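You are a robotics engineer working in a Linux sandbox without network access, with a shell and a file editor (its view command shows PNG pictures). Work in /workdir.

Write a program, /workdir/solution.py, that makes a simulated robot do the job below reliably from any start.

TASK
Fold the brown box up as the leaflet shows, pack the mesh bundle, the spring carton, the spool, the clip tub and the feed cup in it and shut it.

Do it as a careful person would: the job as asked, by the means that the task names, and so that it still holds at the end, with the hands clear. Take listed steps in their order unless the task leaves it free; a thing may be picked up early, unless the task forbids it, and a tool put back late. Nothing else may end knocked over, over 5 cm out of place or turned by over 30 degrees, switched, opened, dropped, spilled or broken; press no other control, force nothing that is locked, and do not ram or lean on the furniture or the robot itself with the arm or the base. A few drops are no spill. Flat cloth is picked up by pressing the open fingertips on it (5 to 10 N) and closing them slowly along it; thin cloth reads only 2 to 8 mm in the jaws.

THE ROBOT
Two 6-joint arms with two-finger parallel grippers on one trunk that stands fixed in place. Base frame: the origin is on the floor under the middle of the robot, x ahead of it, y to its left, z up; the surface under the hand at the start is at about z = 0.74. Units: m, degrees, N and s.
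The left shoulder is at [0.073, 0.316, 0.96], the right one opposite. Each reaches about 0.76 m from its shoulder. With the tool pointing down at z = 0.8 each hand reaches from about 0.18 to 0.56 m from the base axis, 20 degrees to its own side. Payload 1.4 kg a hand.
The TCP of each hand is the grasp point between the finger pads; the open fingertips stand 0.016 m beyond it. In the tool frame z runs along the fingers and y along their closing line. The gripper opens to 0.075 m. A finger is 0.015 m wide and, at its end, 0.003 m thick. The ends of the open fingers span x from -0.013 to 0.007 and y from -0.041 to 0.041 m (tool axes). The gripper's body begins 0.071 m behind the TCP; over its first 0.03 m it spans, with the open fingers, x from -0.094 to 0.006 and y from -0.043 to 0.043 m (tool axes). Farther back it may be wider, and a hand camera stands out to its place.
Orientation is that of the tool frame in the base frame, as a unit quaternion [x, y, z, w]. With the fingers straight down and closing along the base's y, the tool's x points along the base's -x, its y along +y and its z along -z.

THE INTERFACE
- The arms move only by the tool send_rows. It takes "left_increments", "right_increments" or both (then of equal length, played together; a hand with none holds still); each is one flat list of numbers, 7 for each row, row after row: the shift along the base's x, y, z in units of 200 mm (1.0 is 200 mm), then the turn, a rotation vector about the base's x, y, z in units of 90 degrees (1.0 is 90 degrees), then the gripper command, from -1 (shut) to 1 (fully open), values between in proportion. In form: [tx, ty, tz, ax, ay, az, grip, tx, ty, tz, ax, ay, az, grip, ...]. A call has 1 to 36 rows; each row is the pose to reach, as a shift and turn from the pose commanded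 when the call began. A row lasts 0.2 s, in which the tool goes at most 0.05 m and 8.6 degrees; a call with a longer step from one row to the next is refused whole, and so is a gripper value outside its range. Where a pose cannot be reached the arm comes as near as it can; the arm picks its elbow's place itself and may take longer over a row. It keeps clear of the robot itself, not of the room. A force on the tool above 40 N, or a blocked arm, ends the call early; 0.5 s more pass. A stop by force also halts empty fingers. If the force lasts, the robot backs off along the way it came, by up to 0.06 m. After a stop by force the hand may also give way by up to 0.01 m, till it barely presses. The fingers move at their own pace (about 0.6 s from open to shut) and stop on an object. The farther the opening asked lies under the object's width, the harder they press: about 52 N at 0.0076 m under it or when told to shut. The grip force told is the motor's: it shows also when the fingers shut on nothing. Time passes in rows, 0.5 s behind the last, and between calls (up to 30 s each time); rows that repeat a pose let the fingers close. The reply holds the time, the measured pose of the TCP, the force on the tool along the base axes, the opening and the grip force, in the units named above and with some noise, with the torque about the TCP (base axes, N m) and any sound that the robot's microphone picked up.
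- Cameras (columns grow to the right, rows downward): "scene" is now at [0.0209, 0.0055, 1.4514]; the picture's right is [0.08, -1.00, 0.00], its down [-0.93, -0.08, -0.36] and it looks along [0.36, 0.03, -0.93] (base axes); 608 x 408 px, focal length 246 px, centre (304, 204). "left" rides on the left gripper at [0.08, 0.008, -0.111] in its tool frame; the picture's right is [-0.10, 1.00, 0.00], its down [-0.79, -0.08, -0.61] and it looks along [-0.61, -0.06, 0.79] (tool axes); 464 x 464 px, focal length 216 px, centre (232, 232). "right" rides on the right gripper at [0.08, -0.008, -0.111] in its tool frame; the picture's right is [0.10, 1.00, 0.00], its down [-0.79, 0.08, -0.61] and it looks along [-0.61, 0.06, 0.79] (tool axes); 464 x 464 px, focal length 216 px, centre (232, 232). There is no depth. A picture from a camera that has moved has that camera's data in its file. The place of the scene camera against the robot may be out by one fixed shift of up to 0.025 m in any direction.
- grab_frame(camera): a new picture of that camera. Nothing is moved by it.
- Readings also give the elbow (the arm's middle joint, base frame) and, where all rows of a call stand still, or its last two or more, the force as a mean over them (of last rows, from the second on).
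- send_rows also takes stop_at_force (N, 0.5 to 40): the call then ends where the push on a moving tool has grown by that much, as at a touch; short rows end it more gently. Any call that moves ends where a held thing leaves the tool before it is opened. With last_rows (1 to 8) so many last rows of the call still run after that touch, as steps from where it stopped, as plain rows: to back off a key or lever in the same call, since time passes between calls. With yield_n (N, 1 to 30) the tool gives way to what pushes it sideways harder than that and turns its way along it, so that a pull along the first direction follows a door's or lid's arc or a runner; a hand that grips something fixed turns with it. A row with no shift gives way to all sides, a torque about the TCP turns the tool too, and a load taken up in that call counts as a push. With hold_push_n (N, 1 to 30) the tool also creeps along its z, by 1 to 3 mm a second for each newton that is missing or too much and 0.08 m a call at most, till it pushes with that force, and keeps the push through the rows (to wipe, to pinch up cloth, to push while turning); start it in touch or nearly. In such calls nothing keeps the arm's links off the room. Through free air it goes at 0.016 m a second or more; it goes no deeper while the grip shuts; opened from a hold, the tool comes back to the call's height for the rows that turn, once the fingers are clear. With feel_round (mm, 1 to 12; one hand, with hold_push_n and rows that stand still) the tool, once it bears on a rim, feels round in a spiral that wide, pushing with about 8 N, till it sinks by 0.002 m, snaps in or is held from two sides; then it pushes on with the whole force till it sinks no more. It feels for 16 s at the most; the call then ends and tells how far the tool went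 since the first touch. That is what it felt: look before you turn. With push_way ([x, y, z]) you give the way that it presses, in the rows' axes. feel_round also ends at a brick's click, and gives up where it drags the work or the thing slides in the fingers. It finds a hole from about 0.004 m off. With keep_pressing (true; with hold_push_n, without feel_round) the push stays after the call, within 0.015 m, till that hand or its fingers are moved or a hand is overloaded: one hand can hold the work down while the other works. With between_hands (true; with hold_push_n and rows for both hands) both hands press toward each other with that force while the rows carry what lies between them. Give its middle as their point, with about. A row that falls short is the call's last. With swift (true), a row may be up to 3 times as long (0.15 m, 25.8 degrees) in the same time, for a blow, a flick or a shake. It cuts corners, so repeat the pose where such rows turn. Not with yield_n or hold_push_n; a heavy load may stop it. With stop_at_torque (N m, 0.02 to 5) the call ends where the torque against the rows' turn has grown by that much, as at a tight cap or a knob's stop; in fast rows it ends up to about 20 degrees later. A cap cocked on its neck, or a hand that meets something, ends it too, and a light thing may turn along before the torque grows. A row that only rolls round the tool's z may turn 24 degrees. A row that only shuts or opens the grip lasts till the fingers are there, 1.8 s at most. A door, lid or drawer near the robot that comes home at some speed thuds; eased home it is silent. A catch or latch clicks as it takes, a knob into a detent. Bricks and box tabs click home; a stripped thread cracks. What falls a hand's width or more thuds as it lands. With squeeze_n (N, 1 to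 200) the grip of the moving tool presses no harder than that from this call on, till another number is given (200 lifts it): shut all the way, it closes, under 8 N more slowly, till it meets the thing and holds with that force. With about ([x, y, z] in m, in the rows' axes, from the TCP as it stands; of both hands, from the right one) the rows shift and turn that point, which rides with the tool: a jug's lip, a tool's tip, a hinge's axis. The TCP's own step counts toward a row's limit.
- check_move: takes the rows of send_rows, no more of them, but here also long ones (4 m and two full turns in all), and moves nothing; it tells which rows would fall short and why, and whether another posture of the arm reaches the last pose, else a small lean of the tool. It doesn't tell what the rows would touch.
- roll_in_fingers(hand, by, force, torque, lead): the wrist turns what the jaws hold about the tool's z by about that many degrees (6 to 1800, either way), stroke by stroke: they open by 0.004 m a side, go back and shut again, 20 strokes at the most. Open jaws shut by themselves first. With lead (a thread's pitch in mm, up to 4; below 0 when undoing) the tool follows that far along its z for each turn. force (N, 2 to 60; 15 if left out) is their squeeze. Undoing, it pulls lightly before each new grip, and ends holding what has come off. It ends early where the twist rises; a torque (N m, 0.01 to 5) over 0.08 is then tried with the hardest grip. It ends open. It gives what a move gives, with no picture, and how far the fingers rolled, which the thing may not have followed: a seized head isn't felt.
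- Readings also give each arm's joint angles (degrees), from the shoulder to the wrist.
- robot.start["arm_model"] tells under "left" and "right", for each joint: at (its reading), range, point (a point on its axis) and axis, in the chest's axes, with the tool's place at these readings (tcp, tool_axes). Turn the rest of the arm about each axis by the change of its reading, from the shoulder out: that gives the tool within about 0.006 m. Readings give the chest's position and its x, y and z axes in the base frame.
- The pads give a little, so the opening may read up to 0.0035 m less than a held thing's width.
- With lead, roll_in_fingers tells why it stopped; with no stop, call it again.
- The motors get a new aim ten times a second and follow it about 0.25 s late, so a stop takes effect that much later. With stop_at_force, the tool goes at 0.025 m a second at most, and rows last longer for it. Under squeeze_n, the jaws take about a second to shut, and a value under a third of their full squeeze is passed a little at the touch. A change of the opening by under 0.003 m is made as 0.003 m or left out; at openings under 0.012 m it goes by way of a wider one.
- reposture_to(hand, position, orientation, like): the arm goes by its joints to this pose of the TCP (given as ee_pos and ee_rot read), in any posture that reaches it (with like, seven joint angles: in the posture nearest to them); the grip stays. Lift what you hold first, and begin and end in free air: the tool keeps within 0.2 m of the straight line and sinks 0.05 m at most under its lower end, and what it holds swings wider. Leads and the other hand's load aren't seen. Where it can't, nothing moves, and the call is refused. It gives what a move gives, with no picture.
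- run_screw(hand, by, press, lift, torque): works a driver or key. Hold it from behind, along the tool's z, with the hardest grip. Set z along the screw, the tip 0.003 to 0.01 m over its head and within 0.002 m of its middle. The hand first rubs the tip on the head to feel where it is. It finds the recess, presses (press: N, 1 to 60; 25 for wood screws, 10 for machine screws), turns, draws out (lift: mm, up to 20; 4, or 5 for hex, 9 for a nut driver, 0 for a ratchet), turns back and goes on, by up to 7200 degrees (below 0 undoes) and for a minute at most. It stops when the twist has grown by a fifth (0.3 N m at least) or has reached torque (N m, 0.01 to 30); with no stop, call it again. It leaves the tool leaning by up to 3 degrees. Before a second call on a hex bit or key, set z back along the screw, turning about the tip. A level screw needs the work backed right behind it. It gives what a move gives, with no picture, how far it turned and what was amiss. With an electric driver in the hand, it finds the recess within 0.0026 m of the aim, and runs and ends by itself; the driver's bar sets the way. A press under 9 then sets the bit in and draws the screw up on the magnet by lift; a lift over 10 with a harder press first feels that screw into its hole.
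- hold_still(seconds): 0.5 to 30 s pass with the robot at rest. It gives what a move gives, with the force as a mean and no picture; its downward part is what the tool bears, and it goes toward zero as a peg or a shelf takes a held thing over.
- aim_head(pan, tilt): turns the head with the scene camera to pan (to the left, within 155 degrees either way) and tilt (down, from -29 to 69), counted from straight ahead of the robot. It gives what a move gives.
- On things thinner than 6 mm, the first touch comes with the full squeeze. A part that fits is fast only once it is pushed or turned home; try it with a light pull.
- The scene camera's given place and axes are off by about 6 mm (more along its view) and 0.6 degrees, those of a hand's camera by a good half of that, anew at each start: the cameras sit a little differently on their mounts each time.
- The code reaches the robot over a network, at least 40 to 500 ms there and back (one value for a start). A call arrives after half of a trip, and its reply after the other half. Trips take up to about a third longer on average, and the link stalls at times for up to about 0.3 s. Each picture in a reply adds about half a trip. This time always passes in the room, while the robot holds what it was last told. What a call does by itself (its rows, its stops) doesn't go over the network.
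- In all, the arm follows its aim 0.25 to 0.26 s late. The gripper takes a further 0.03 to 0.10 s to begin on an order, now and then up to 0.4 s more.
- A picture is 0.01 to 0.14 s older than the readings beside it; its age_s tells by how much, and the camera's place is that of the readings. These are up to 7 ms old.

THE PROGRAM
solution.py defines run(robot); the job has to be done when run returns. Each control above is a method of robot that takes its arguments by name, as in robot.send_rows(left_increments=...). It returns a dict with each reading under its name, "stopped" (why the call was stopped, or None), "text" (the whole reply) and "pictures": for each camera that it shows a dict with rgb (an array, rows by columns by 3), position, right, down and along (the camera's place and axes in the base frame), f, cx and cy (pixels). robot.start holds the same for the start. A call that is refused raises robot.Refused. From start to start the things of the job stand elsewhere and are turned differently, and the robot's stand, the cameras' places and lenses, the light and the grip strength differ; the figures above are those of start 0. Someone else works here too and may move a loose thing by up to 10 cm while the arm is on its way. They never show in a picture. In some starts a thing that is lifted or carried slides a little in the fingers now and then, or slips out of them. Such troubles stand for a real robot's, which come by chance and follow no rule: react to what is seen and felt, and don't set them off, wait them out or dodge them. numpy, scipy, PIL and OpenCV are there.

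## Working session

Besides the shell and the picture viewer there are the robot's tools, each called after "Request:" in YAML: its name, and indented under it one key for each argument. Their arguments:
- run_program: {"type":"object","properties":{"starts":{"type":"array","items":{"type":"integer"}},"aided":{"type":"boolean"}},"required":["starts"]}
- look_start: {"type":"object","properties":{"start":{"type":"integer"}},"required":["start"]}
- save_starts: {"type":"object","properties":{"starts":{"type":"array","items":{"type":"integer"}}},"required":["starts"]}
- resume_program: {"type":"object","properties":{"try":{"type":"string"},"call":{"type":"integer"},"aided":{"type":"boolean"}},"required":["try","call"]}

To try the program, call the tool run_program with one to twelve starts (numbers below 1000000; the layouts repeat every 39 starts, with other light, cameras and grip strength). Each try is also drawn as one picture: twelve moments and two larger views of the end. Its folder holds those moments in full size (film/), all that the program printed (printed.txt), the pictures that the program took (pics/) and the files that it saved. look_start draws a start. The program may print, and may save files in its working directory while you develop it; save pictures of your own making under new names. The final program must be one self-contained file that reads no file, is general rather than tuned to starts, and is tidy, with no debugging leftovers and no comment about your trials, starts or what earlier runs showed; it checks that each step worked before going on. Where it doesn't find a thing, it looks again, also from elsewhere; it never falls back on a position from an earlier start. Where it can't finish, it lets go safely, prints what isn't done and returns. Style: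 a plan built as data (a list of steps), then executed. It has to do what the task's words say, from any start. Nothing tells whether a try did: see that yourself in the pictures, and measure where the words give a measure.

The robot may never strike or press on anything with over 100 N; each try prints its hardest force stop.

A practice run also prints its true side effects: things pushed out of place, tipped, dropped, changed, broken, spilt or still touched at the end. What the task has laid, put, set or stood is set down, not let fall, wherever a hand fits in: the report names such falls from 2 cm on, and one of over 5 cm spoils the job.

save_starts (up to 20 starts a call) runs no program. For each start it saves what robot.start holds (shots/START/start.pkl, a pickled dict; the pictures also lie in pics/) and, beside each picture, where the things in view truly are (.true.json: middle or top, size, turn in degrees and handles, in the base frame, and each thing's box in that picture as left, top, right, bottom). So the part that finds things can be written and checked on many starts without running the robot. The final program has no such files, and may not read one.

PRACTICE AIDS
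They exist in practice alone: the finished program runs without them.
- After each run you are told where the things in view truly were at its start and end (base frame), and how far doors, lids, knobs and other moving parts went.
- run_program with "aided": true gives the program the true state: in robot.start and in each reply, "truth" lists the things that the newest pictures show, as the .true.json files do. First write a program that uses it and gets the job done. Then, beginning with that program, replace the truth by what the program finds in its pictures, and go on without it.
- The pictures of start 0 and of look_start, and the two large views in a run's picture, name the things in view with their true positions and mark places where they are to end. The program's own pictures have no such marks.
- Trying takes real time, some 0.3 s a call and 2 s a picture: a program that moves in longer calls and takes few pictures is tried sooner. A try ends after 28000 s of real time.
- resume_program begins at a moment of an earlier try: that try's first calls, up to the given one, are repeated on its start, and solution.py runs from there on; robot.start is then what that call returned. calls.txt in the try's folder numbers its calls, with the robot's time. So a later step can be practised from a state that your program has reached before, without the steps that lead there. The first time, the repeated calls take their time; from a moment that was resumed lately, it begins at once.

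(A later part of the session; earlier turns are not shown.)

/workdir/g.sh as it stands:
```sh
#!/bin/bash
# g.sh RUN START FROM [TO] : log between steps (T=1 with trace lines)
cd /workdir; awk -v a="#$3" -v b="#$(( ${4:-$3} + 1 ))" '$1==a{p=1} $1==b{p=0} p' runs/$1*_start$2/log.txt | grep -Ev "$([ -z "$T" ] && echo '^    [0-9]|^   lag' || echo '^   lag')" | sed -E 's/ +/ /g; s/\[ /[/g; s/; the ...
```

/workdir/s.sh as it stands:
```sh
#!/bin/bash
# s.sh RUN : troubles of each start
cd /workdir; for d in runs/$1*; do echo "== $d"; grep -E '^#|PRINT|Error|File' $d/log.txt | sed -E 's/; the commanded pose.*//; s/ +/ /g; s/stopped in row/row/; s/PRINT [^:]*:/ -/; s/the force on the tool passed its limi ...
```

Request:
run_program:
  starts: [68,29,35,37,38,31,13,21,36]
  aided: true

```text
start 68: the program ran to its end; ended at 2264 s after 1168 calls; force stops 1, the hardest at 40 N; side effects: none; picture: runs/133_start68/film.png
truly, at the start (base frame, m): brown box middle [0.486, 0.134, 0.741], turned 157.0 degrees; mesh bundle middle [0.631, 0.478, 0.75], turned 2.0 degrees; brown box inside top [0.486, 0.132, 0.743], turned 157.0 degrees; spring carton middle [0.403, -0.292, 0.753], turned -8.0 degrees; spool middle [0.603, 0.378, 0.752], turned 106.0 degrees; clip tub middle [0.469, 0.429, 0.754], turned 85.0 degrees; feed cup middle [0.491, -0.26, 0.755], turned -17.0 degrees; brown box lid flap middle [0.366, -0.152, 0.741], turned to 0.0 degrees (shut 90.0, open 0.0); brown box lid middle [0.404, -0.061, 0.741], turned to 0.0 degrees (shut 90.0, open 0.0); brown box left lid wing middle [0.498, -0.104, 0.741], turned to 0.0 degrees (shut 90.0, open 0.0); brown box right lid wing middle [0.308, -0.023, 0.741], turned to 0.0 degrees (shut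 90.0, open 0.0); brown box right front ear middle [0.425, 0.279, 0.741], turned to -0.0 degrees (shut 90.0, open 0.0)
truly, at the end (base frame, m): brown box middle [0.388, 0.033, 0.741], turned -179.0 degrees; mesh bundle middle [0.351, -0.004, 0.753], turned 1.0 degrees; brown box inside top [0.389, 0.031, 0.743], turned -179.0 degrees; spring carton middle [0.428, -0.008, 0.756], turned 0.0 degrees; spool middle [0.332, 0.066, 0.755], turned 73.0 degrees; clip tub middle [0.438, 0.069, 0.757], turned 82.0 degrees; feed cup middle [0.384, 0.063, 0.758], turned -4.0 degrees; brown box wall top middle [0.387, 0.117, 0.785], turned to 78.2 degrees (shut 90.0, open 0.0); brown box right back ear middle [0.323, -0.051, 0.763], turned to 89.8 degrees (shut 90.0, open 0.0); brown box front wall middle [0.387, 0.12, 0.763], turned to 89.5 degrees (shut 90.0, open 0.0); brown box inner wall middle [0.387, 0.113, 0.765], turned to 100.7 degrees (shut 90.0, open 0.0); brown box lid flap middle [0.387, 0.108, 0.761], turned to 84.7 degrees (shut 90.0, open 0.0); brown box back wall middle [0.39, -0.055, 0.763], turned to 87.3 degrees (shut 90.0, open 0.0)
truly, parts that move: brown box lid flap turns from 90 (shut) to 0 (open) degrees: 0 at the start, 0 to 121.4 on the way, 84.7 at the end; brown box lid turns from 90 (shut) to 0 (open) degrees: 0 at the start, -1.1 to 95 on the way, 95 at the end; brown box left lid wing turns from 90 (shut) to 0 (open) degrees: 0 at the start, 0 to 163.9 on the way, 89.1 at the end; brown box right lid wing turns from 90 (shut) to 0 (open) degrees: 0 at the start, 0 to 162.9 on the way, 87.5 at the end; brown box right front ear turns from 90 (shut) to 0 (open) degrees: -0 at the start, -29.5 to 155.6 on the way, 89.6 at the end; brown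 box right side turns from 90 (shut) to 0 (open) degrees: 0 at the start, 0 to 147.3 on the way, 88.5 at the end; brown box front wall turns from 90 (shut) to 0 (open) degrees: -0 at the start, -0.4 to 91.2 on the way, 89.5 at the end; brown box right back ear turns from 90 (shut) to 0 (open) degrees: 0 at the start, -29.5 to 168.4 on the way, 89.8 at the end

start 29: the program ran to its end; ended at 1288 s after 576 calls; force stops 1, the hardest at 44 N; side effects: none; picture: runs/133_start29/film.png
truly, at the start (base frame, m): brown box middle [0.486, 0.134, 0.741], turned 157.0 degrees; mesh bundle middle [0.631, 0.478, 0.75], turned 2.0 degrees; brown box inside top [0.486, 0.132, 0.743], turned 157.0 degrees; spring carton middle [0.403, -0.292, 0.753], turned -8.0 degrees; spool middle [0.603, 0.378, 0.752], turned 106.0 degrees; clip tub middle [0.469, 0.429, 0.754], turned 85.0 degrees; feed cup middle [0.491, -0.26, 0.755], turned -17.0 degrees; brown box lid flap middle [0.366, -0.152, 0.741], turned to 0.0 degrees (shut 90.0, open 0.0); brown box lid middle [0.404, -0.061, 0.741], turned to 0.0 degrees (shut 90.0, open 0.0); brown box left lid wing middle [0.498, -0.104, 0.741], turned to 0.0 degrees (shut 90.0, open 0.0); brown box right lid wing middle [0.308, -0.023, 0.741], turned to 0.0 degrees (shut 90.0, open 0.0); brown box right front ear middle [0.425, 0.279, 0.741], turned to -0.0 degrees (shut 90.0, open 0.0)
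truly, at the end (base frame, m): brown box middle [0.415, 0.135, 0.742], turned 179.0 degrees; mesh bundle middle [0.377, 0.423, 0.75], turned 3.0 degrees; brown box inside top [0.415, 0.133, 0.743], turned 179.0 degrees; spring carton middle [0.421, -0.372, 0.753], turned 2.0 degrees; spool middle [0.429, 0.498, 0.752], turned 106.0 degrees; clip tub middle [0.469, 0.429, 0.754], turned 85.0 degrees; feed cup middle [0.507, -0.346, 0.755], turned -18.0 degrees; brown box right front ear middle [0.304, 0.247, 0.742], turned to 0.3 degrees (shut 90.0, open 0.0); brown box inner wall middle [0.417, 0.291, 0.75], turned to 23.2 degrees (shut 90.0, open 0.0); brown box lid flap middle [0.411, -0.175, 0.742], turned to 0.2 degrees (shut 90.0, open 0.0); brown box wall top middle [0.417, 0.268, 0.742], turned to -0.4 degrees (shut 90.0, open 0.0); brown box front wall middle [0.417, 0.243, 0.742], turned to 0.1 degrees (shut 90.0, open 0.0); brown box right side middle [0.302, 0.137, 0.742], turned to 0.7 degrees (shut 90.0, open 0.0); brown box right lid wing middle [0.309, -0.078, 0.742], turned to 0.3 degrees (shut 90.0, open 0.0)
truly, parts that move: brown box lid flap turns from 90 (shut) to 0 (open) degrees: 0 at the start, 0 to 0.3 on the way, 0.2 at the end; brown box lid turns from 90 (shut) to 0 (open) degrees: 0 at the start, -0.2 to 0 on the way, -0.2 at the end; brown box left lid wing turns from 90 (shut) to 0 (open) degrees: 0 at the start, 0 to 0.3 on the way, 0.3 at the end; brown box right lid wing turns from 90 (shut) to 0 (open) degrees: 0 at the start, 0 to 0.3 on the way, 0.3 at the end; brown box right front ear turns from 90 (shut) to 0 (open) degrees: -0 at the start, -0 to 0.5 on the way, 0.3 at the end; brown box right side turns from 90 (shut)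 to 0 (open) degrees: 0 at the start, 0 to 0.8 on the way, 0.7 at the end; brown box front wall turns from 90 (shut) to 0 (open) degrees: -0 at the start, -0.7 to 0.6 on the way, 0.1 at the end; brown box wall top turns from 90 (shut) to 0 (open) degrees: -0 at the start, -1.4 to 2.8 on the way, -0.4 at the end

start 35: the program ran to its end; ended at 1951 s after 979 calls; force stops 0; side effects: none; picture: runs/133_start35/film.png
truly, at the start (base frame, m): brown box middle [0.374, 0.038, 0.741], turned 144.0 degrees; mesh bundle middle [0.271, 0.245, 0.75], turned 168.0 degrees; brown box inside top [0.373, 0.036, 0.743], turned 144.0 degrees; spring carton middle [0.276, -0.437, 0.753], turned 65.0 degrees; spool middle [0.503, 0.409, 0.752], turned -55.0 degrees; clip tub middle [0.332, 0.335, 0.754], turned 166.0 degrees; feed cup middle [0.666, -0.367, 0.755], turned -95.0 degrees; brown box right side middle [0.283, 0.105, 0.741], turned to 0.0 degrees (shut 90.0, open 0.0); brown box right front ear middle [0.348, 0.194, 0.741], turned to -0.0 degrees (shut 90.0, open 0.0); brown box right back ear middle [0.219, 0.018, 0.741], turned to 0.0 degrees (shut 90.0, open 0.0); brown box front wall middle [0.438, 0.125, 0.741], turned to -0.0 degrees (shut 90.0, open 0.0); brown box wall top middle [0.452, 0.145, 0.741], turned to -0.0 degrees (shut 90.0, open 0.0); brown box inner wall middle [0.467, 0.165, 0.741], turned to 0.0 degrees (shut 90.0, open 0.0); brown box back wall middle [0.31, -0.049, 0.741], turned to -0.0 degrees (shut 90.0, open 0.0); brown box left lid wing middle [0.331, -0.196, 0.741], turned to 0.0 degrees (shut 90.0, open 0.0); brown box left side middle [0.465, -0.029, 0.741], turned to 0.0 degrees (shut 90.0, open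 0.0)
truly, at the end (base frame, m): brown box middle [0.329, -0.01, 0.741], turned -179.0 degrees; mesh bundle middle [0.292, -0.053, 0.753], turned -179.0 degrees; brown box inside top [0.33, -0.012, 0.743], turned -179.0 degrees; spring carton middle [0.37, -0.05, 0.756], turned 0.0 degrees; spool middle [0.274, 0.021, 0.755], turned -56.0 degrees; clip tub middle [0.382, 0.022, 0.757], turned 135.0 degrees; feed cup middle [0.329, 0.023, 0.758], turned -62.0 degrees; brown box right back ear middle [0.264, -0.095, 0.763], turned to 91.2 degrees (shut 90.0, open 0.0); brown box back wall middle [0.331, -0.098, 0.763], turned to 88.0 degrees (shut 90.0, open 0.0); brown box wall top middle [0.328, 0.073, 0.785], turned to 77.5 degrees (shut 90.0, open 0.0); brown box right front ear middle [0.263, 0.071, 0.763], turned to 89.6 degrees (shut 90.0, open 0.0); brown box left back ear middle [0.399, -0.091, 0.763], turned to 91.5 degrees (shut 90.0, open 0.0); brown box front wall middle [0.328, 0.076, 0.763], turned to 89.5 degrees (shut 90.0, open 0.0); brown box inner wall middle [0.328, 0.069, 0.765], turned to 101.4 degrees (shut 90.0, open 0.0); brown box lid flap middle [0.328, 0.065, 0.762], turned to 85.9 degrees (shut 90.0, open 0.0)
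truly, parts that move: brown box right side turns from 90 (shut) to 0 (open) degrees: 0 at the start, 0 to 146.7 on the way, 89.5 at the end; brown box right front ear turns from 90 (shut) to 0 (open) degrees: -0 at the start, -27.9 to 156.8 on the way, 89.6 at the end; brown box right back ear turns from 90 (shut) to 0 (open) degrees: 0 at the start, -27.9 to 172 on the way, 91.2 at the end; brown box front wall turns from 90 (shut) to 0 (open) degrees: -0 at the start, -0.6 to 90.7 on the way, 89.5 at the end; brown box wall top turns from 90 (shut) to 0 (open) degrees: -0 at the start, -1.2 to 79.8 on the way, 77.5 at the end; brown box inner wall turns from 90 (shut) to 0 (open) degrees: 0 at the start, 0 to 130.8 on the way, 101.4 at the end; brown box back wall turns from 90 (shut) to 0 (open) degrees: -0 at the start, -0.5 to 88 on the way, 88 at the end; brown box left lid wing turns from 90 (shut) to 0 (open) degrees: 0 at the start, 0 to 165.5 on the way, 89 at the end

start 37: the program ran to its end; ended at 2100 s after 994 calls; force stops 4, the hardest at 40 N; side effects: none; picture: runs/133_start37/film.png
truly, at the start (base frame, m): brown box middle [0.469, 0.09, 0.741], turned -172.0 degrees; mesh bundle middle [0.413, 0.403, 0.75], turned -147.0 degrees; brown box inside top [0.469, 0.088, 0.743], turned -172.0 degrees; spring carton middle [0.593, -0.311, 0.753], turned 46.0 degrees; clip tub middle [0.541, 0.429, 0.754], turned 3.0 degrees; brown box right front ear middle [0.341, 0.182, 0.741], turned to -0.0 degrees (shut 90.0, open 0.0); brown box right back ear middle [0.373, -0.033, 0.741], turned to 0.0 degrees (shut 90.0, open 0.0); brown box wall top middle [0.449, 0.222, 0.741], turned to -0.0 degrees (shut 90.0, open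 0.0); brown box inner wall middle [0.446, 0.246, 0.741], turned to 0.0 degrees (shut 90.0, open 0.0); brown box front wall middle [0.453, 0.197, 0.741], turned to -0.0 degrees (shut 90.0, open 0.0); brown box right side middle [0.357, 0.073, 0.741], turned to 0.0 degrees (shut 90.0, open 0.0); brown box right lid wing middle [0.398, -0.137, 0.741], turned to 0.0 degrees (shut 90.0, open 0.0); brown box back wall middle [0.485, -0.017, 0.741], turned to -0.0 degrees (shut 90.0, open 0.0); brown box left front ear middle [0.565, 0.216, 0.741], turned to -0.0 degrees (shut 90.0, open 0.0); brown box lid middle [0.5, -0.119, 0.741], turned to 0.0 degrees (shut 90.0, open 0.0); brown box left side middle [0.581, 0.107, 0.741], turned to 0.0 degrees (shut 90.0, open 0.0)
truly, at the end (base frame, m): brown box middle [0.387, 0.01, 0.741], turned 176.0 degrees; mesh bundle middle [0.344, -0.026, 0.753], turned 176.0 degrees; brown box inside top [0.387, 0.008, 0.743], turned 176.0 degrees; spring carton middle [0.424, -0.033, 0.756], turned -4.0 degrees; spool middle [0.331, 0.047, 0.755], turned 80.0 degrees; clip tub middle [0.439, 0.04, 0.757], turned -90.0 degrees; feed cup middle [0.389, 0.042, 0.758], turned -81.0 degrees; brown box right front ear middle [0.328, 0.098, 0.763], turned to 89.6 degrees (shut 90.0, open 0.0); brown box wall top middle [0.392, 0.093, 0.785], turned to 77.1 degrees (shut 90.0, open 0.0); brown box front wall middle [0.393, 0.097, 0.763], turned to 89.5 degrees (shut 90.0, open 0.0); brown box inner wall middle [0.392, 0.09, 0.765], turned to 101.7 degrees (shut 90.0, open 0.0); brown box lid flap middle [0.392, 0.085, 0.761], turned to 86.3 degrees (shut 90.0, open 0.0); brown box right back ear middle [0.314, -0.068, 0.763], turned to 91.6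 degrees (shut 90.0, open 0.0)
truly, parts that move: brown box right front ear turns from 90 (shut) to 0 (open) degrees: -0 at the start, -25.1 to 155.4 on the way, 89.6 at the end; brown box right back ear turns from 90 (shut) to 0 (open) degrees: 0 at the start, -25.1 to 167.4 on the way, 91.6 at the end; brown box wall top turns from 90 (shut) to 0 (open) degrees: -0 at the start, -1.2 to 79.8 on the way, 77.1 at the end; brown box inner wall turns from 90 (shut) to 0 (open) degrees: 0 at the start, 0 to 130.7 on the way, 101.7 at the end; brown box front wall turns from 90 (shut) to 0 (open) degrees: -0 at the start, -0.5 to 90.6 on the way, 89.5 at the end; brown box right side turns from 90 (shut) to 0 (open) degrees: 0 at the start, 0 to 145.5 on the way, 89.5 at the end; brown box right lid wing turns from 90 (shut) to 0 (open) degrees: 0 at the start, 0 to 163.4 on the way, 90.2 at the end; brown box back wall turns from 90 (shut) to 0 (open) degrees: -0 at the start, -0.5 to 34.4 on the way, 28.9 at the end

start 38: the program ran to its end; ended at 2226 s after 1146 calls; force stops 6, the hardest at 40 N; side effects: none; picture: runs/133_start38/film.png
truly, at the start (base frame, m): brown box middle [0.486, 0.02, 0.741], turned 172.0 degrees; mesh bundle middle [0.481, 0.412, 0.75], turned -122.0 degrees; brown box inside top [0.485, 0.018, 0.743], turned 172.0 degrees; spring carton middle [0.399, -0.344, 0.753], turned -73.0 degrees; spool middle [0.579, 0.338, 0.752], turned -174.0 degrees; clip tub middle [0.397, 0.258, 0.754], turned -79.0 degrees; feed cup middle [0.433, -0.438, 0.755], turned 47.0 degrees; brown box right front ear middle [0.388, 0.144, 0.741], turned to -0.0 degrees (shut 90.0, open 0.0); brown box right back ear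 middle [0.359, -0.072, 0.741], turned to 0.0 degrees (shut 90.0, open 0.0); brown box right side middle [0.373, 0.035, 0.741], turned to 0.0 degrees (shut 90.0, open 0.0); brown box right lid wing middle [0.354, -0.178, 0.741], turned to 0.0 degrees (shut 90.0, open 0.0); brown box front wall middle [0.5, 0.127, 0.741], turned to -0.0 degrees (shut 90.0, open 0.0); brown box wall top middle [0.503, 0.152, 0.741], turned to -0.0 degrees (shut 90.0, open 0.0); brown box back wall middle [0.471, -0.087, 0.741], turned to -0.0 degrees (shut 90.0, open 0.0); brown box inner wall middle [0.507, 0.176, 0.741], turned to 0.0 degrees (shut 90.0, open 0.0); brown box lid middle [0.457, -0.189, 0.741], turned to 0.0 degrees (shut 90.0, open 0.0)
truly, at the end (base frame, m): brown box middle [0.385, -0.017, 0.741], turned 176.0 degrees; mesh bundle middle [0.342, -0.054, 0.753], turned 176.0 degrees; brown box inside top [0.385, -0.018, 0.743], turned 176.0 degrees; spring carton middle [0.424, -0.06, 0.756], turned -4.0 degrees; spool middle [0.333, 0.02, 0.755], turned 61.0 degrees; clip tub middle [0.439, 0.016, 0.757], turned -57.0 degrees; feed cup middle [0.387, 0.015, 0.758], turned 55.0 degrees; brown box right back ear middle [0.313, -0.095, 0.763], turned to 91.5 degrees (shut 90.0, open 0.0); brown box back wall middle [0.38, -0.104, 0.763], turned to 88.5 degrees (shut 90.0, open 0.0); brown box right front ear middle [0.326, 0.071, 0.763], turned to 89.6 degrees (shut 90.0, open 0.0); brown box wall top middle [0.391, 0.067, 0.785], turned to 77.4 degrees (shut 90.0, open 0.0); brown box left back ear middle [0.447, -0.103, 0.763], turned to 91.5 degrees (shut 90.0, open 0.0)
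truly, parts that move: brown box right front ear turns from 90 (shut) to 0 (open) degrees: -0 at the start, -27.9 to 155 on the way, 89.6 at the end; brown box right back ear turns from 90 (shut) to 0 (open) degrees: 0 at the start, -27.9 to 172 on the way, 91.5 at the end; brown box right side turns from 90 (shut) to 0 (open) degrees: 0 at the start, 0 to 146.8 on the way, 89.5 at the end; brown box right lid wing turns from 90 (shut) to 0 (open) degrees: 0 at the start, 0 to 170.5 on the way, 92.5 at the end; brown box front wall turns from 90 (shut) to 0 (open) degrees: -0 at the start, -0.9 to 90.6 on the way, 89.5 at the end; brown box wall top turns from 90 (shut) to 0 (open) degrees: -0 at the start, -1.2 to 80 on the way, 77.4 at the end; brown box back wall turns from 90 (shut) to 0 (open) degrees: -0 at the start, -0.5 to 88.5 on the way, 88.5 at the end; brown box inner wall turns from 90 (shut) to 0 (open) degrees: 0 at the start, 0 to 130.2 on the way, 101.4 at the end

start 31: the program ran to its end; ended at 1875 s after 990 calls; force stops 0; side effects: none; picture: runs/133_start31/film.png
truly, at the start (base frame, m): brown box middle [0.458, -0.036, 0.741], turned 32.0 degrees; mesh bundle middle [0.521, 0.417, 0.75], turned -18.0 degrees; brown box inside top [0.457, -0.035, 0.743], turned 32.0 degrees; spring carton middle [0.537, -0.385, 0.753], turned -20.0 degrees; spool middle [0.729, 0.248, 0.752], turned 5.0 degrees; clip tub middle [0.531, 0.292, 0.754], turned -47.0 degrees; feed cup middle [0.389, -0.35, 0.755], turned 98.0 degrees; brown box left side middle [0.363, -0.097, 0.741], turned to 0.0 degrees (shut 90.0, open 0.0); brown box left back ear middle [0.305, -0.006, 0.741], turned to 0.0 degrees (shut 90.0, open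 0.0); brown box left front ear middle [0.422, -0.19, 0.741], turned to 0.0 degrees (shut 90.0, open 0.0); brown box front wall middle [0.516, -0.128, 0.741], turned to -0.0 degrees (shut 90.0, open 0.0); brown box back wall middle [0.4, 0.055, 0.741], turned to -0.0 degrees (shut 90.0, open 0.0); brown box wall top middle [0.53, -0.149, 0.741], turned to -0.0 degrees (shut 90.0, open 0.0); brown box left lid wing middle [0.256, 0.089, 0.741], turned to 0.0 degrees (shut 90.0, open 0.0); brown box inner wall middle [0.543, -0.169, 0.741], turned to 0.0 degrees (shut 90.0, open 0.0); brown box lid flap middle [0.292, 0.225, 0.741], turned to 0.0 degrees (shut 90.0, open 0.0)
truly, at the end (base frame, m): brown box middle [0.391, -0.015, 0.741], turned 3.0 degrees; mesh bundle middle [0.354, -0.05, 0.753], turned 3.0 degrees; brown box inside top [0.39, -0.014, 0.743], turned 3.0 degrees; spring carton middle [0.433, -0.047, 0.756], turned 2.0 degrees; spool middle [0.334, 0.021, 0.755], turned -7.0 degrees; clip tub middle [0.44, 0.029, 0.757], turned -60.0 degrees; feed cup middle [0.389, 0.022, 0.758], turned 131.0 degrees; brown box wall top middle [0.394, -0.099, 0.785], turned to 77.6 degrees (shut 90.0, open 0.0); brown box front wall middle [0.394, -0.102, 0.763], turned to 89.5 degrees (shut 90.0, open 0.0); brown box left back ear middle [0.32, 0.064, 0.763], turned to 90.8 degrees (shut 90.0, open 0.0); brown box inner wall middle [0.394, -0.095, 0.765], turned to 101.2 degrees (shut 90.0, open 0.0); brown box back wall middle [0.387, 0.072, 0.763], turned to 88.0 degrees (shut 90.0, open 0.0)
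truly, parts that move: brown box left side turns from 90 (shut) to 0 (open) degrees: 0 at the start, 0 to 144.8 on the way, 89.5 at the end; brown box left back ear turns from 90 (shut) to 0 (open) degrees: 0 at the start, -23.3 to 172 on the way, 90.8 at the end; brown box left front ear turns from 90 (shut) to 0 (open) degrees: 0 at the start, -23.3 to 153.6 on the way, 89.6 at the end; brown box front wall turns from 90 (shut) to 0 (open) degrees: -0 at the start, -2.8 to 90.7 on the way, 89.5 at the end; brown box back wall turns from 90 (shut) to 0 (open) degrees: -0 at the start, -0.5 to 88 on the way, 88 at the end; brown box wall top turns from 90 (shut) to 0 (open) degrees: -0 at the start, -4.5 to 79.9 on the way, 77.6 at the end; brown box left lid wing turns from 90 (shut) to 0 (open) degrees: 0 at the start, 0 to 164.8 on the way, 89.5 at the end; brown box inner wall turns from 90 (shut) to 0 (open) degrees: 0 at the start, 0 to 130 on the way, 101.2 at the end

start 13: the program ran to its end; ended at 2050 s after 987 calls; force stops 1, the hardest at 40 N; side effects: none; picture: runs/133_start13/film.png
truly, at the start (base frame, m): brown box middle [0.392, 0.117, 0.741], turned 141.0 degrees; mesh bundle middle [0.303, 0.477, 0.75], turned -14.0 degrees; brown box inside top [0.391, 0.116, 0.743], turned 141.0 degrees; spring carton middle [0.464, -0.382, 0.753], turned 179.0 degrees; spool middle [0.524, 0.398, 0.752], turned -22.0 degrees; clip tub middle [0.286, 0.368, 0.754], turned 141.0 degrees; feed cup middle [0.462, -0.137, 0.755], turned 15.0 degrees; brown box lid middle [0.259, -0.047, 0.741], turned to -0.0 degrees (shut 90.0, open 0.0); brown box back wall middle [0.324, 0.033, 0.741], turned to -0.0 degrees (shut 90.0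, open 0.0); brown box right lid wing middle [0.177, 0.016, 0.741], turned to 0.0 degrees (shut 90.0, open 0.0); brown box left lid wing middle [0.338, -0.115, 0.741], turned to 0.0 degrees (shut 90.0, open 0.0); brown box right back ear middle [0.236, 0.104, 0.741], turned to 0.0 degrees (shut 90.0, open 0.0); brown box lid flap middle [0.197, -0.124, 0.741], turned to 0.0 degrees (shut 90.0, open 0.0); brown box left back ear middle [0.412, -0.038, 0.741], turned to 0.0 degrees (shut 90.0, open 0.0); brown box right front ear middle [0.373, 0.274, 0.741], turned to 0.0 degrees (shut 90.0, open 0.0); brown box right side middle [0.304, 0.188, 0.741], turned to 0.0 degrees (shut 90.0, open 0.0)
truly, at the end (base frame, m): brown box middle [0.337, 0.027, 0.741], turned -177.0 degrees; mesh bundle middle [0.3, -0.013, 0.753], turned 3.0 degrees; brown box inside top [0.337, 0.025, 0.743], turned -177.0 degrees; spring carton middle [0.381, -0.013, 0.756], turned -178.0 degrees; spool middle [0.28, 0.057, 0.755], turned -64.0 degrees; clip tub middle [0.387, 0.064, 0.757], turned 112.0 degrees; feed cup middle [0.337, 0.058, 0.758], turned 17.0 degrees; brown box wall top middle [0.333, 0.11, 0.785], turned to 78.3 degrees (shut 90.0, open 0.0); brown box front wall middle [0.333, 0.113, 0.763], turned to 89.5 degrees (shut 90.0, open 0.0); brown box inner wall middle [0.333, 0.106, 0.765], turned to 100.6 degrees (shut 90.0, open 0.0); brown box lid flap middle [0.334, 0.102, 0.761], turned to 84.6 degrees (shut 90.0, open 0.0); brown box right back ear middle [0.274, -0.06, 0.763], turned to 89.8 degrees (shut 90.0, open 0.0); brown box back wall middle [0.341, -0.061, 0.763], turned to 87.2 degrees (shut 90.0, open 0.0)
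truly, parts that move: brown box lid turns from 90 (shut) to 0 (open) degrees: -0 at the start, -1.6 to 95.1 on the way, 95 at the end; brown box back wall turns from 90 (shut) to 0 (open) degrees: -0 at the start, -0.2 to 87.2 on the way, 87.2 at the end; brown box right lid wing turns from 90 (shut) to 0 (open) degrees: 0 at the start, 0 to 164.3 on the way, 89.5 at the end; brown box left lid wing turns from 90 (shut) to 0 (open) degrees: 0 at the start, 0 to 164.2 on the way, 89.7 at the end; brown box right back ear turns from 90 (shut) to 0 (open) degrees: 0 at the start, -27 to 172 on the way, 89.8 at the end; brown box lid flap turns from 90 (shut) to 0 (open) degrees: 0 at the start, 0 to 127.1 on the way, 84.6 at the end; brown box left back ear turns from 90 (shut) to 0 (open) degrees: 0 at the start, -10.9 to 172 on the way, 92.9 at the end; brown box right front ear turns from 90 (shut) to 0 (open) degrees: 0 at the start, -27.1 to 153.2 on the way, 89.6 at the end

start 21: the program ran to its end; ended at 1848 s after 980 calls; force stops 1, the hardest at 40 N; side effects: none; picture: runs/133_start21/film.png
truly, at the start (base frame, m): brown box middle [0.387, 0.024, 0.741], turned 147.0 degrees; mesh bundle middle [0.285, 0.366, 0.75], turned -89.0 degrees; brown box inside top [0.386, 0.022, 0.743], turned 147.0 degrees; spring carton middle [0.523, -0.423, 0.753], turned -180.0 degrees; spool middle [0.366, 0.384, 0.752], turned -15.0 degrees; clip tub middle [0.227, 0.247, 0.754], turned -105.0 degrees; feed cup middle [0.509, -0.256, 0.755], turned 46.0 degrees; brown box right front ear middle [0.352, 0.178, 0.741], turned to -0.0 degrees (shut 90.0, open 0.0); brown box inner wall middle [0.473, 0.155, 0.741], turned to 0.0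 degrees (shut 90.0, open 0.0); brown box wall top middle [0.46, 0.135, 0.741], turned to -0.0 degrees (shut 90.0, open 0.0); brown box front wall middle [0.446, 0.114, 0.741], turned to -0.0 degrees (shut 90.0, open 0.0); brown box right side middle [0.292, 0.085, 0.741], turned to 0.0 degrees (shut 90.0, open 0.0); brown box lid flap middle [0.217, -0.236, 0.741], turned to 0.0 degrees (shut 90.0, open 0.0); brown box left front ear middle [0.542, 0.054, 0.741], turned to -0.0 degrees (shut 90.0, open 0.0); brown box left lid wing middle [0.356, -0.212, 0.741], turned to 0.0 degrees (shut 90.0, open 0.0); brown box right back ear middle [0.233, -0.005, 0.741], turned to 0.0 degrees (shut 90.0, open 0.0)
truly, at the end (base frame, m): brown box middle [0.343, 0.009, 0.741], turned -177.0 degrees; mesh bundle middle [0.306, -0.03, 0.753], turned -178.0 degrees; brown box inside top [0.343, 0.007, 0.743], turned -177.0 degrees; spring carton middle [0.382, -0.029, 0.756], turned -176.0 degrees; spool middle [0.285, 0.041, 0.755], turned -26.0 degrees; clip tub middle [0.39, 0.048, 0.757], turned -60.0 degrees; feed cup middle [0.341, 0.044, 0.758], turned 18.0 degrees; brown box wall top middle [0.339, 0.093, 0.785], turned to 78.2 degrees (shut 90.0, open 0.0); brown box right back ear middle [0.279, -0.077, 0.763], turned to 90.7 degrees (shut 90.0, open 0.0); brown box right front ear middle [0.274, 0.09, 0.763], turned to 89.5 degrees (shut 90.0, open 0.0); brown box front wall middle [0.339, 0.096, 0.763], turned to 89.5 degrees (shut 90.0, open 0.0); brown box back wall middle [0.347, -0.078, 0.763], turned to 87.9 degrees (shut 90.0, open 0.0); brown box inner wall middle [0.339, 0.089, 0.765], turned to 100.6 degrees (shut 90.0, open 0.0); brown box lid flap middle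 [0.339, 0.084, 0.761], turned to 85.5 degrees (shut 90.0, open 0.0)
truly, parts that move: brown box right front ear turns from 90 (shut) to 0 (open) degrees: -0 at the start, -25.9 to 155.3 on the way, 89.5 at the end; brown box inner wall turns from 90 (shut) to 0 (open) degrees: 0 at the start, 0 to 130.3 on the way, 100.6 at the end; brown box wall top turns from 90 (shut) to 0 (open) degrees: -0 at the start, -1.1 to 80.7 on the way, 78.2 at the end; brown box front wall turns from 90 (shut) to 0 (open) degrees: -0 at the start, -0.6 to 91.3 on the way, 89.5 at the end; brown box right side turns from 90 (shut) to 0 (open) degrees: 0 at the start, 0 to 145.8 on the way, 89.5 at the end; brown box lid flap turns from 90 (shut) to 0 (open) degrees: 0 at the start, 0 to 126.6 on the way, 85.5 at the end; brown box left front ear turns from 90 (shut) to 0 (open) degrees: -0 at the start, -11.2 to 169.9 on the way, 89.5 at the end; brown box left lid wing turns from 90 (shut) to 0 (open) degrees: 0 at the start, 0 to 165.5 on the way, 88.9 at the end

start 36: the program ran to its end; ended at 1907 s after 988 calls; force stops 1, the hardest at 40 N; side effects: none; picture: runs/133_start36/film.png
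truly, at the start (base frame, m): brown box middle [0.432, 0.038, 0.741], turned 150.0 degrees; mesh bundle middle [0.665, 0.33, 0.75], turned 37.0 degrees; brown box inside top [0.431, 0.036, 0.743], turned 150.0 degrees; spring carton middle [0.433, -0.476, 0.753], turned -140.0 degrees; spool middle [0.511, 0.265, 0.752], turned -45.0 degrees; clip tub middle [0.417, 0.303, 0.754], turned 107.0 degrees; feed cup middle [0.581, -0.35, 0.755], turned 61.0 degrees; brown box right side middle [0.334, 0.094, 0.741], turned to 0.0 degrees (shut 90.0, open 0.0); brown box right front ear middle [0.389, 0.19, 0.741], turned to -0.0 degrees (shut 90.0, open 0.0); brown box right lid wing middle [0.235, -0.096, 0.741], turned to 0.0 degrees (shut 90.0, open 0.0); brown box right back ear middle [0.28, 0.001, 0.741], turned to 0.0 degrees (shut 90.0, open 0.0); brown box lid middle [0.326, -0.146, 0.741], turned to 0.0 degrees (shut 90.0, open 0.0); brown box back wall middle [0.378, -0.056, 0.741], turned to -0.0 degrees (shut 90.0, open 0.0); brown box front wall middle [0.486, 0.132, 0.741], turned to -0.0 degrees (shut 90.0, open 0.0); brown box wall top middle [0.498, 0.153, 0.741], turned to -0.0 degrees (shut 90.0, open 0.0); brown box lid flap middle [0.277, -0.231, 0.741], turned to 0.0 degrees (shut 90.0, open 0.0)
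truly, at the end (base frame, m): brown box middle [0.336, -0.016, 0.741], turned 179.0 degrees; mesh bundle middle [0.297, -0.053, 0.753], turned -1.0 degrees; brown box inside top [0.336, -0.018, 0.743], turned 179.0 degrees; spring carton middle [0.379, -0.061, 0.756], turned 178.0 degrees; spool middle [0.282, 0.018, 0.755], turned -61.0 degrees; clip tub middle [0.391, 0.019, 0.757], turned 92.0 degrees; feed cup middle [0.337, 0.016, 0.758], turned -180.0 degrees; brown box right back ear middle [0.267, -0.097, 0.763], turned to 91.8 degrees (shut 90.0, open 0.0); brown box back wall middle [0.334, -0.103, 0.763], turned to 88.7 degrees (shut 90.0, open 0.0); brown box wall top middle [0.338, 0.067, 0.785], turned to 76.6 degrees (shut 90.0, open 0.0); brown box right front ear middle [0.274, 0.069, 0.763], turned to 89.6 degrees (shut 90.0, open 0.0); brown box front wall middle [0.338, 0.071, 0.763], turned to 89.5 degrees (shut 90.0, open 0.0); brown box left back ear middle [0.401, -0.1, 0.763], turned to 91.8 degrees (shut 90.0, open 0.0); brown box inner wall middle [0.338, 0.064, 0.765], turned to 102.2 degrees (shut 90.0, open 0.0); brown box lid flap middle [0.338, 0.06, 0.761], turned to 86.3 degrees (shut 90.0, open 0.0)
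truly, parts that move: brown box right side turns from 90 (shut) to 0 (open) degrees: 0 at the start, 0 to 146.3 on the way, 89.5 at the end; brown box right front ear turns from 90 (shut) to 0 (open) degrees: -0 at the start, -27.3 to 154.4 on the way, 89.6 at the end; brown box right lid wing turns from 90 (shut) to 0 (open) degrees: 0 at the start, 0 to 164.8 on the way, 89.2 at the end; brown box right back ear turns from 90 (shut) to 0 (open) degrees: 0 at the start, -27.3 to 165 on the way, 91.8 at the end; brown box lid turns from 90 (shut) to 0 (open) degrees: 0 at the start, -1.2 to 93.8 on the way, 93.6 at the end; brown box back wall turns from 90 (shut) to 0 (open) degrees: -0 at the start, -0.2 to 88.7 on the way, 88.7 at the end; brown box front wall turns from 90 (shut) to 0 (open) degrees: -0 at the start, -0.6 to 90.7 on the way, 89.5 at the end; brown box wall top turns from 90 (shut) to 0 (open) degrees: -0 at the start, -1.3 to 79.5 on the way, 76.6 at the end
```

```bash
cd /workdir; ./s.sh 133
```

```text
== runs/133_start13
#end @987 t2049 pics 113
== runs/133_start21
#27 pack the spring carton @821 t1564
  - the spring carton is not in its place
#31 pack the spool @901 t1715
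  - the spool is not in its place
#end @980 t1848 pics 120
== runs/133_start29
#11 fold the far side up @183 t420
  - row 4 (left hand): the arm was blocked (hand on something outside)
  - row 3 (left hand): the arm was blocked (hand on something outside)
  - row 2 (left hand): the arm was blocked
  - out of reach
  - row 2 (left hand): the arm was blocked
  - out of reach
  - fold the far side up; fold the near side up; square the blank; turn the front ears in; crease the inner wa
#end @576 t1287 pics 80
== runs/133_start31
#end @990 t1874 pics 113
== runs/133_start35
#4 get the mesh bundle out of the way @33 t63
  - the mesh bundle slipped out
#end @979 t1951 pics 119
== runs/133_start36
#end @988 t1907 pics 115
== runs/133_start37
#end @994 t2100 pics 116
== runs/133_start38
#7 get the clip tub out of the way @69 t133
  - the clip tub slipped out
#11 fold the far side up @162 t323
  - row 2 (left hand):  40 N 
  - the far side stands at 74 degrees
#27 pack the spring carton @1005 t1951
  - the spring carton slipped out
#end @1146 t2226 pics 130
== runs/133_start68
#11 fold the far side up @195 t393
  - row 4 (left hand): the arm was blocked (hand on something outside)
  - out of reach
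  - row 2 (left hand): the arm was blocked
  - row 2 (left hand): the arm was blocked (hand on something outside)
  - row 1 (left hand): the arm was blocked (hand on something outside)
#end @1168 t2264 pics 135
01:54
```

```bash
cd /workdir && grep table runs/133_start29/log.txt runs/133_start38/log.txt runs/133_start37/log.txt; T=1 ./g.sh 133 29 11 11 | cut -c1-200 | head -130
```

```text
runs/133_start29/log.txt:  table 286 72 [ 687  -32 -172  348] 390
runs/133_start29/log.txt:#3 survey the table @31 t74
runs/133_start29/log.txt:  table 314 28 [ 710   12 -220  264] 417
runs/133_start38/log.txt:  table 322 -56 [ 681   20 -272  188] 425
runs/133_start38/log.txt:#3 survey the table @31 t65
runs/133_start38/log.txt:  table 298 -56 [ 657   19 -272  192] 401
runs/133_start37/log.txt:  table 294 68 [652 101 -72 348] 397
runs/133_start37/log.txt:#3 survey the table @31 t69
runs/133_start37/log.txt:  table 302 68 [660  87 -68 352] 405
#11 fold the far side up @183 t420
 184 l [223.4 -256.5 313.9] [215.2 -181.9 313.6] g 75.0 0 0 F [-2 0 2]
 185 r [1.5 202.3 64.2] [-2.6 276.9 58.5] g 75.0 0 4 F [-1 0 1]
 186 r 146 0.97 (436 119 174) e[15 -21 -2.3]
 187 l [0.5 -78.4 59 ] [-2.4 -3.6 63.6] g 75.0 0 -4 F [-1 0 2]
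 188 r [1.2 237 11.8] g 0.0 45 4 F [0 -1 1]
 188 l [0.6 -39.1 13.3] g 0.0 44 -3 F [-1 -2 1]
 189 H20 r [3 238.2 1.7] g 0.0 44 4 F [1 0 10]
 189 H9 l [2.6 -40.6 3.8] g 0.0 43 -3 F [0 0 20]
 190 H17 r [2.6 238.8 1.5] g 0.0 44 4 F [5 0 11]
 190 H11 l [3.2 -40.2 3.2] g 0.0 43 -3 F [-3 0 17]
 191 H16 r [1.8 239.3 1.5] g 0.0 45 4 F [7 0 9]
 191 H11 l [6 -40.6 3.3] g 0.0 43 -3 F [-6 -1 16]
 192 H17 r [1.4 239.3 1.5] g 0.0 44 4 F [6 -1 9]
 192 H10 l [7.2 -40.7 2.7] g 0.0 44 -3 F [-7 -3 16]
 193 H16 r [1.1 239.8 1.4] g 0.0 44 5 F [8 0 10]
 193 H12 l [8.4 -41 2.6] g 0.0 43 -3 F [-6 -4 15]
 194 H16 r [0.5 239.7 1.7] g 0.0 45 5 F [7 0 8]
 194 H10 l [9.6 -41.3 2.5] g 0.0 43 -3 F [-7 -4 15]
 195 B420,139,176.9 H17 r [-0.3 240.5 1.3] g 0.0 45 5 F [8 0 9]
 195 H11 l [11 -40.8 2.4] g 0.0 43 -3 F [-9 -4 14]
 196 B418,137,177.9 H17 r [-1.8 242 1.4] g 0.0 45 5 F [7 1 9]
 196 H11 l [16 -39.2 2.7] g 0.0 43 -3 F [-9 -4 14]
 197 H17 r [-2.6 242 1.7] g 0.0 44 5 F [5 -1 10]
 197 H11 l [16 -38.9 2.7] g 0.0 44 -3 F [-8 -4 14]
 198 H17 r [-2.7 242 1.7] g 0.0 45 5 F [7 0 10]
 198 H11 l [16 -38.9 2.7] g 0.0 43 -3 F [-9 -5 14]
 199 H13 r [6.7 239.9 1.7] g 0.0 44 5 F [0 -2 8]
 199 H7 l [-11.6 -39.2 3.5] g 0.0 43 -4 F [-4 0 13]
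 200 r [8.2 240.2 62.8] g 0.0 44 5 F [1 -1 -1]
 200 l [-5.8 -41 62.4] g 0.0 43 -3 F [1 -1 -2]
 201 l [181.1 -243.8 308.6] g 0.0 43 0 F [-1 2 -1]
 202 r [180.1 480.1 313.1] g 0.0 44 0 F [-2 -2 3]
 203 s 236 0.98 (430 119 176) e[12 -18 -1.8]
 204 r [2.2 203.7 63 ] [-0.3 278.4 57.3] g 75.0 0 4 F [-1 0 2]
 205 r 145 0.97 (432 117 175) e[15 -21 -2.4]
 206 l [5.7 -78.7 58.2] [3.4 -3.9 63 ] g 75.0 0 -4 F [-1 0 2]
 207 r [2.7 239.2 11.6] g 0.0 44 4 F [0 -1 2]
 207 l [5.3 -41.2 14.4] g 0.0 42 -4 F [-1 0 1]
 208 H19 r [3.6 239.9 1.6] g 0.0 44 4 F [2 0 11]
 208 H11 l [7.2 -42.8 3.6] g 0.0 43 -3 F [2 0 20]
 209 H17 r [3.1 240.2 1.4] g 0.0 44 4 F [5 1 12]
 209 H13 l [5.8 -41.5 3.1] g 0.0 42 -3 F [0 -2 17]
 210 H15 r [2.6 240.3 1.8] g 0.0 44 4 F [5 1 10]
 210 H11 l [7 -41.3 3.2] g 0.0 42 -3 F [-2 -2 16]
 211 H15 r [2.4 240.6 2.1] g 0.0 44 4 F [6 2 9]
 211 H11 l [7.6 -41.5 3.4] g 0.0 42 -3 F [-1 -3 15]
 212 H17 r [2.2 240.5 2.1] g 0.0 44 4 F [7 2 9]
 212 H11 l [10 -42.3 3.2] g 0.0 42 -3 F [-6 -3 16]
 213 H17 r [1.8 240.5 1.8] g 0.0 44 4 F [7 1 9]
 213 H11 l [10.5 -42.4 3.3] g 0.0 42 -3 F [-6 -5 16]
 214 H17 r [1.7 240.6 1.8] g 0.0 44 4 F [7 2 9]
 214 H11 l [13.2 -43.1 2.6] g 0.0 42 -3 F [-7 -4 16]
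 215 H17 r [1.7 240.3 1.8] g 0.0 44 4 F [6 2 9]
 215 H11 l [13.4 -42.8 2.7] g 0.0 42 -3 F [-6 -5 15]
 216 H17 r [1.7 240.4 1.9] g 0.0 45 4 F [5 1 10]
 216 H10 l [14 -43.1 2.6] g 0.0 43 -3 F [-7 -5 15]
 217 H17 r [1.7 240.4 1.8] g 0.0 45 4 F [6 1 11]
 217 H12 l [14.2 -42.7 2.6] g 0.0 42 -3 F [-7 -7 14]
 218 H14 r [6.2 241.1 1.8] g 0.0 45 4 F [0 1 9]
 218 H8 l [-11.1 -40.8 3.4] g 0.0 42 -3 F [-2 1 14]
 219 r [7 241.1 60.2] g 0.0 44 4 F [2 0 -3]
 219 l [-3.8 -43.2 62.1] g 0.0 42 -3 F [0 0 -2]
 220 l [178.6 -245 311.8] g 0.0 42 0 F [-1 2 -2]
 221 r [177.2 482.4 317.2] g 0.0 44 0 F [-1 -1 2]
 222 s 236 0.98 (430 119 176) e[13 -18 -2.0]
 223 l [-140.6 -2.4 67.3] [-65.6 -2.6 68.2] g 75.0 0 -1 F [-7 2 1]
 224 l NOFIT 1 0.01 (430 119 176) e[13 -18 -1.9]
 225 s 144 0.94 (431 118 176) e[14 -19 -2.0]
 225 l 60 0.55 (400 141 176) e[-17 4 -2.0]
 226 l [-154.2 1.8 33.8] [-94.5 1.8 33.6] g 59.7 0 0 F [9 -2 9]
 227 B419,137,177.8 l [-117.2 -11.4 4.7] [-58 -10.8 12.9] g 59.7 0 -8 F [13 -3 8]
 228 B430,136,176.0 l [-129.1 -7.4 2.8] [-69.7 -6.9 9 ] g 59.7 0 -6 F [7 -3 6]
 229 B438,134,174.5 l [-149.6 0.8 3.3] [-89.7 1 5.4] g 60.0 0 -2 F [7 -3 3]
 230 l [-147.3 0.1 1.9] [-87.6 -0.1 4.3] g 59.7 0 -2 F [5 -1 21]
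 231 l [-148.5 0.2 2.2] [-88.5 0 4.4] g 60.0 0 -2 F [-2 2 8]
 232 l [-145.6 1.1 2.8] [-100.6 0.7 3.7] g 45.0 0 -1 F [1 -1 7]
 233 l [-145.1 0.9 1.9] [-100.8 0.5 4.3] g 44.4 0 -3 F [4 1 28]
 234 l [-142.9 -0.2 0.3] [-110.9 -0.5 1.3] g 32.1 0 -2 F [3 1 28]
 ! 235 ['row 22 (left hand): the arm was blocked (hand on something outside)', [3, 1]] 
 235 B436,134,174.8 l [-132 -4.2 26.9] [-108.1 -4.1 5.1] g 32.4 0 42 F [-3 1 -1]
 236 l [-169.7 1.2 4.4] [-109.1 0.1 2.7] g 60.6 0 2 F [-4 1 17]
 237 B434,133,174.8 l [-151.9 -2.1 7.6] [-91.3 -3.2 9.3] g 60.6 0 -2 F [-3 1 -2]
 238 l [-151.4 -1.7 61.7] [-90.9 -2.9 63.5] g 60.6 0 -2 F [1 0 -2]
 240 l [-129.6 -1.2 64 ] [-54.9 -1.1 65.7] g 74.7 0 -1 F [0 -1 -1]
 241 l NOFIT 0 0.0 (400 141 176) e[-34 8 1.3] LS=-0/0
 242 s 185 0.98 (448 115 173) e[14 -19 -1.9] LS=-0/0
 242 l 56 0.72 (449 114 173) e[15 -19 -2.0] LS=-0/0
 243 l [-116.8 -4.9 -22.6] [-56.3 -5.5 -19.1] g 60.6 0 -3 F [-5 1 -3]
 244 l [-134.4 0.8 -4.7] [-73.8 0.1 -5.3] g 60.6 0 1 F [-3 1 -3]
 245 l [-141.8 3.2 13.9] [-81.3 2.3 11.1] g 60.6 0 3 F [-4 2 -3]
 246 l [-161.4 7.8 32.8] [-101.3 7.1 25 ] g 60.6 0 7 F [4 -1 1]
 247 l [-124.3 -4.9 -9.7] [-63.7 -5.9 -7.8] g 60.6 0 -2 F [0 0 19]
 248 B431,135,175.1 l [-152.7 3.1 40.1] [-92.4 2.2 34.4] g 60.6 0 5 F [1 1 7]
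 249 l [-160.7 4.6 48.6] [-100.7 3.7 40.3] g 60.6 0 8 F [-2 3 12]
 250 l [-146 -0.4 24.2] [-85.2 -1.4 20.5] g 60.9 2 3 F [6 -1 11]
 251 B442,133,174.9 l [-147.6 -2.8 20.2] [-86.8 -3.4 16.4] g 60.9 1 4 F [6 1 14]
 252 B450,133,174.9 l [-160.9 -1 42.7] [-101.3 -1.3 35.1] g 60.0 0 7 F [5 2 21]
 253 l [-139.2 -8.3 -2.6] [-78.9 -9 -4.2] g 60.3 0 1 F [-1 1 22]
 254 l [-141 -8.1 1.8] [-80.5 -9 -0 ] g 60.6 0 2 F [-2 1 0]
 255 l [-148.6 -6 9.1] [-88.1 -6.8 5.3] g 60.6 0 4 F [-3 0 4]
 256 l [-152.4 -4.8 16.1] [-91.7 -5.7 11.3] g 60.9 1 5 F [5 -1 6]
 257 B452,132,174.9 l [-165.8 -1.3 50.5] [-106.1 -1.8 41.6] g 60.3 0 8 F [5 0 14]
 258 l [-147.5 -7.7 15.5] [-86.7 -8.2 11.6] g 60.9 1 4 F [-1 1 13]
 259 l [-145.3 -7.6 6.9] [-85 -8.7 3.8] g 60.3 0 3 F [0 -1 23]
 260 l [-148.5 -5 9.9] [-88.1 -6.5 5.8] g 60.6 0 4 F [0 -1 6]
 261 B453,132,175.0 l [-136 -5.9 7.4] [-90.5 -7 4.9] g 45.6 0 3 F [6 -2 6]
 262 l [-129.6 -7.3 0.5] [-84.3 -8.5 -0.3] g 45.3 0 1 F [0 0 29]
 ! 263 ['row 4 (left hand): the arm was blocked (hand on something outside)', [2, 1]] 
 263 l [-118.4 -10.9 10.1] [-86.3 -11.6 9.7] g 32.1 0 1 F [-1 1 2]
 PRINT fold the far side up: row 4 (left hand): the arm was blocked (hand on something outside)
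 264 l [-144.3 -3.9 33.7] [-82.4 -5.2 29.9] g 62.1 0 4 F [3 1 8]
 265 l [-143.3 -4.2 67.6] [-81.4 -5.6 62.6] g 62.1 0 5 F [2 0 1]
 266 l [-139.6 -5.3 67.1] [-77.6 -7.1 63.1] g 62.1 0 4 F [-2 2 0]
 ! 268 ['row 22 (left hand): the arm was blocked', [5, 0]] 
 268 l [239.3 -255.7 300.5] [231.4 -194.1 300.4] g 62.1 0 0 F [0 0 -5]
 269 l [241.3 -254.3 302.7] [233.3 -192.8 302.7] g 62.1 0 0 F [1 0 -3]
 271 l [242 -253.9 314.1] [234 -192.3 314 ] g 62.1 0 0 F [2 0 -3]
 272 s 335 0.99 (462 114 173) e[10 -19 -1.8]
 273 r [165.4 500.7 316.4] g 0.0 44 0 F [0 1 1]
 275 r [2.2 203.5 63.8] [-2.4 278.2 57.9] g 75.0 0 4 F [-1 0 2]
 276 r 148 0.98 (466 111 173) e[13 -22 -2.4]
 277 l [1.6 -78 58.9] [-2.1 -3.2 63.3] g 75.0 0 -3 F [-1 0 2]
 278 r [1.7 238.8 12.1] g 0.0 45 4 F [0 0 2]
 278 l [0.6 -40.6 12 ] g 0.0 45 -3 F [-2 0 1]
 279 H20 r [2.3 239.7 1.4] g 0.0 45 4 F [0 0 10]
 279 H9 l [2.7 -41.7 3.6] g 0.0 44 -3 F [-1 -1 20]
 280 H16 r [2.8 239.8 0.8] g 0.0 45 4 F [2 1 10]
 280 H10 l [8 -42.2 2.2] g 0.0 45 -3 F [-7 -1 15]
 281 H16 r [3 239.5 1.6] g 0.0 45 4 F [-4 -1 7]
```

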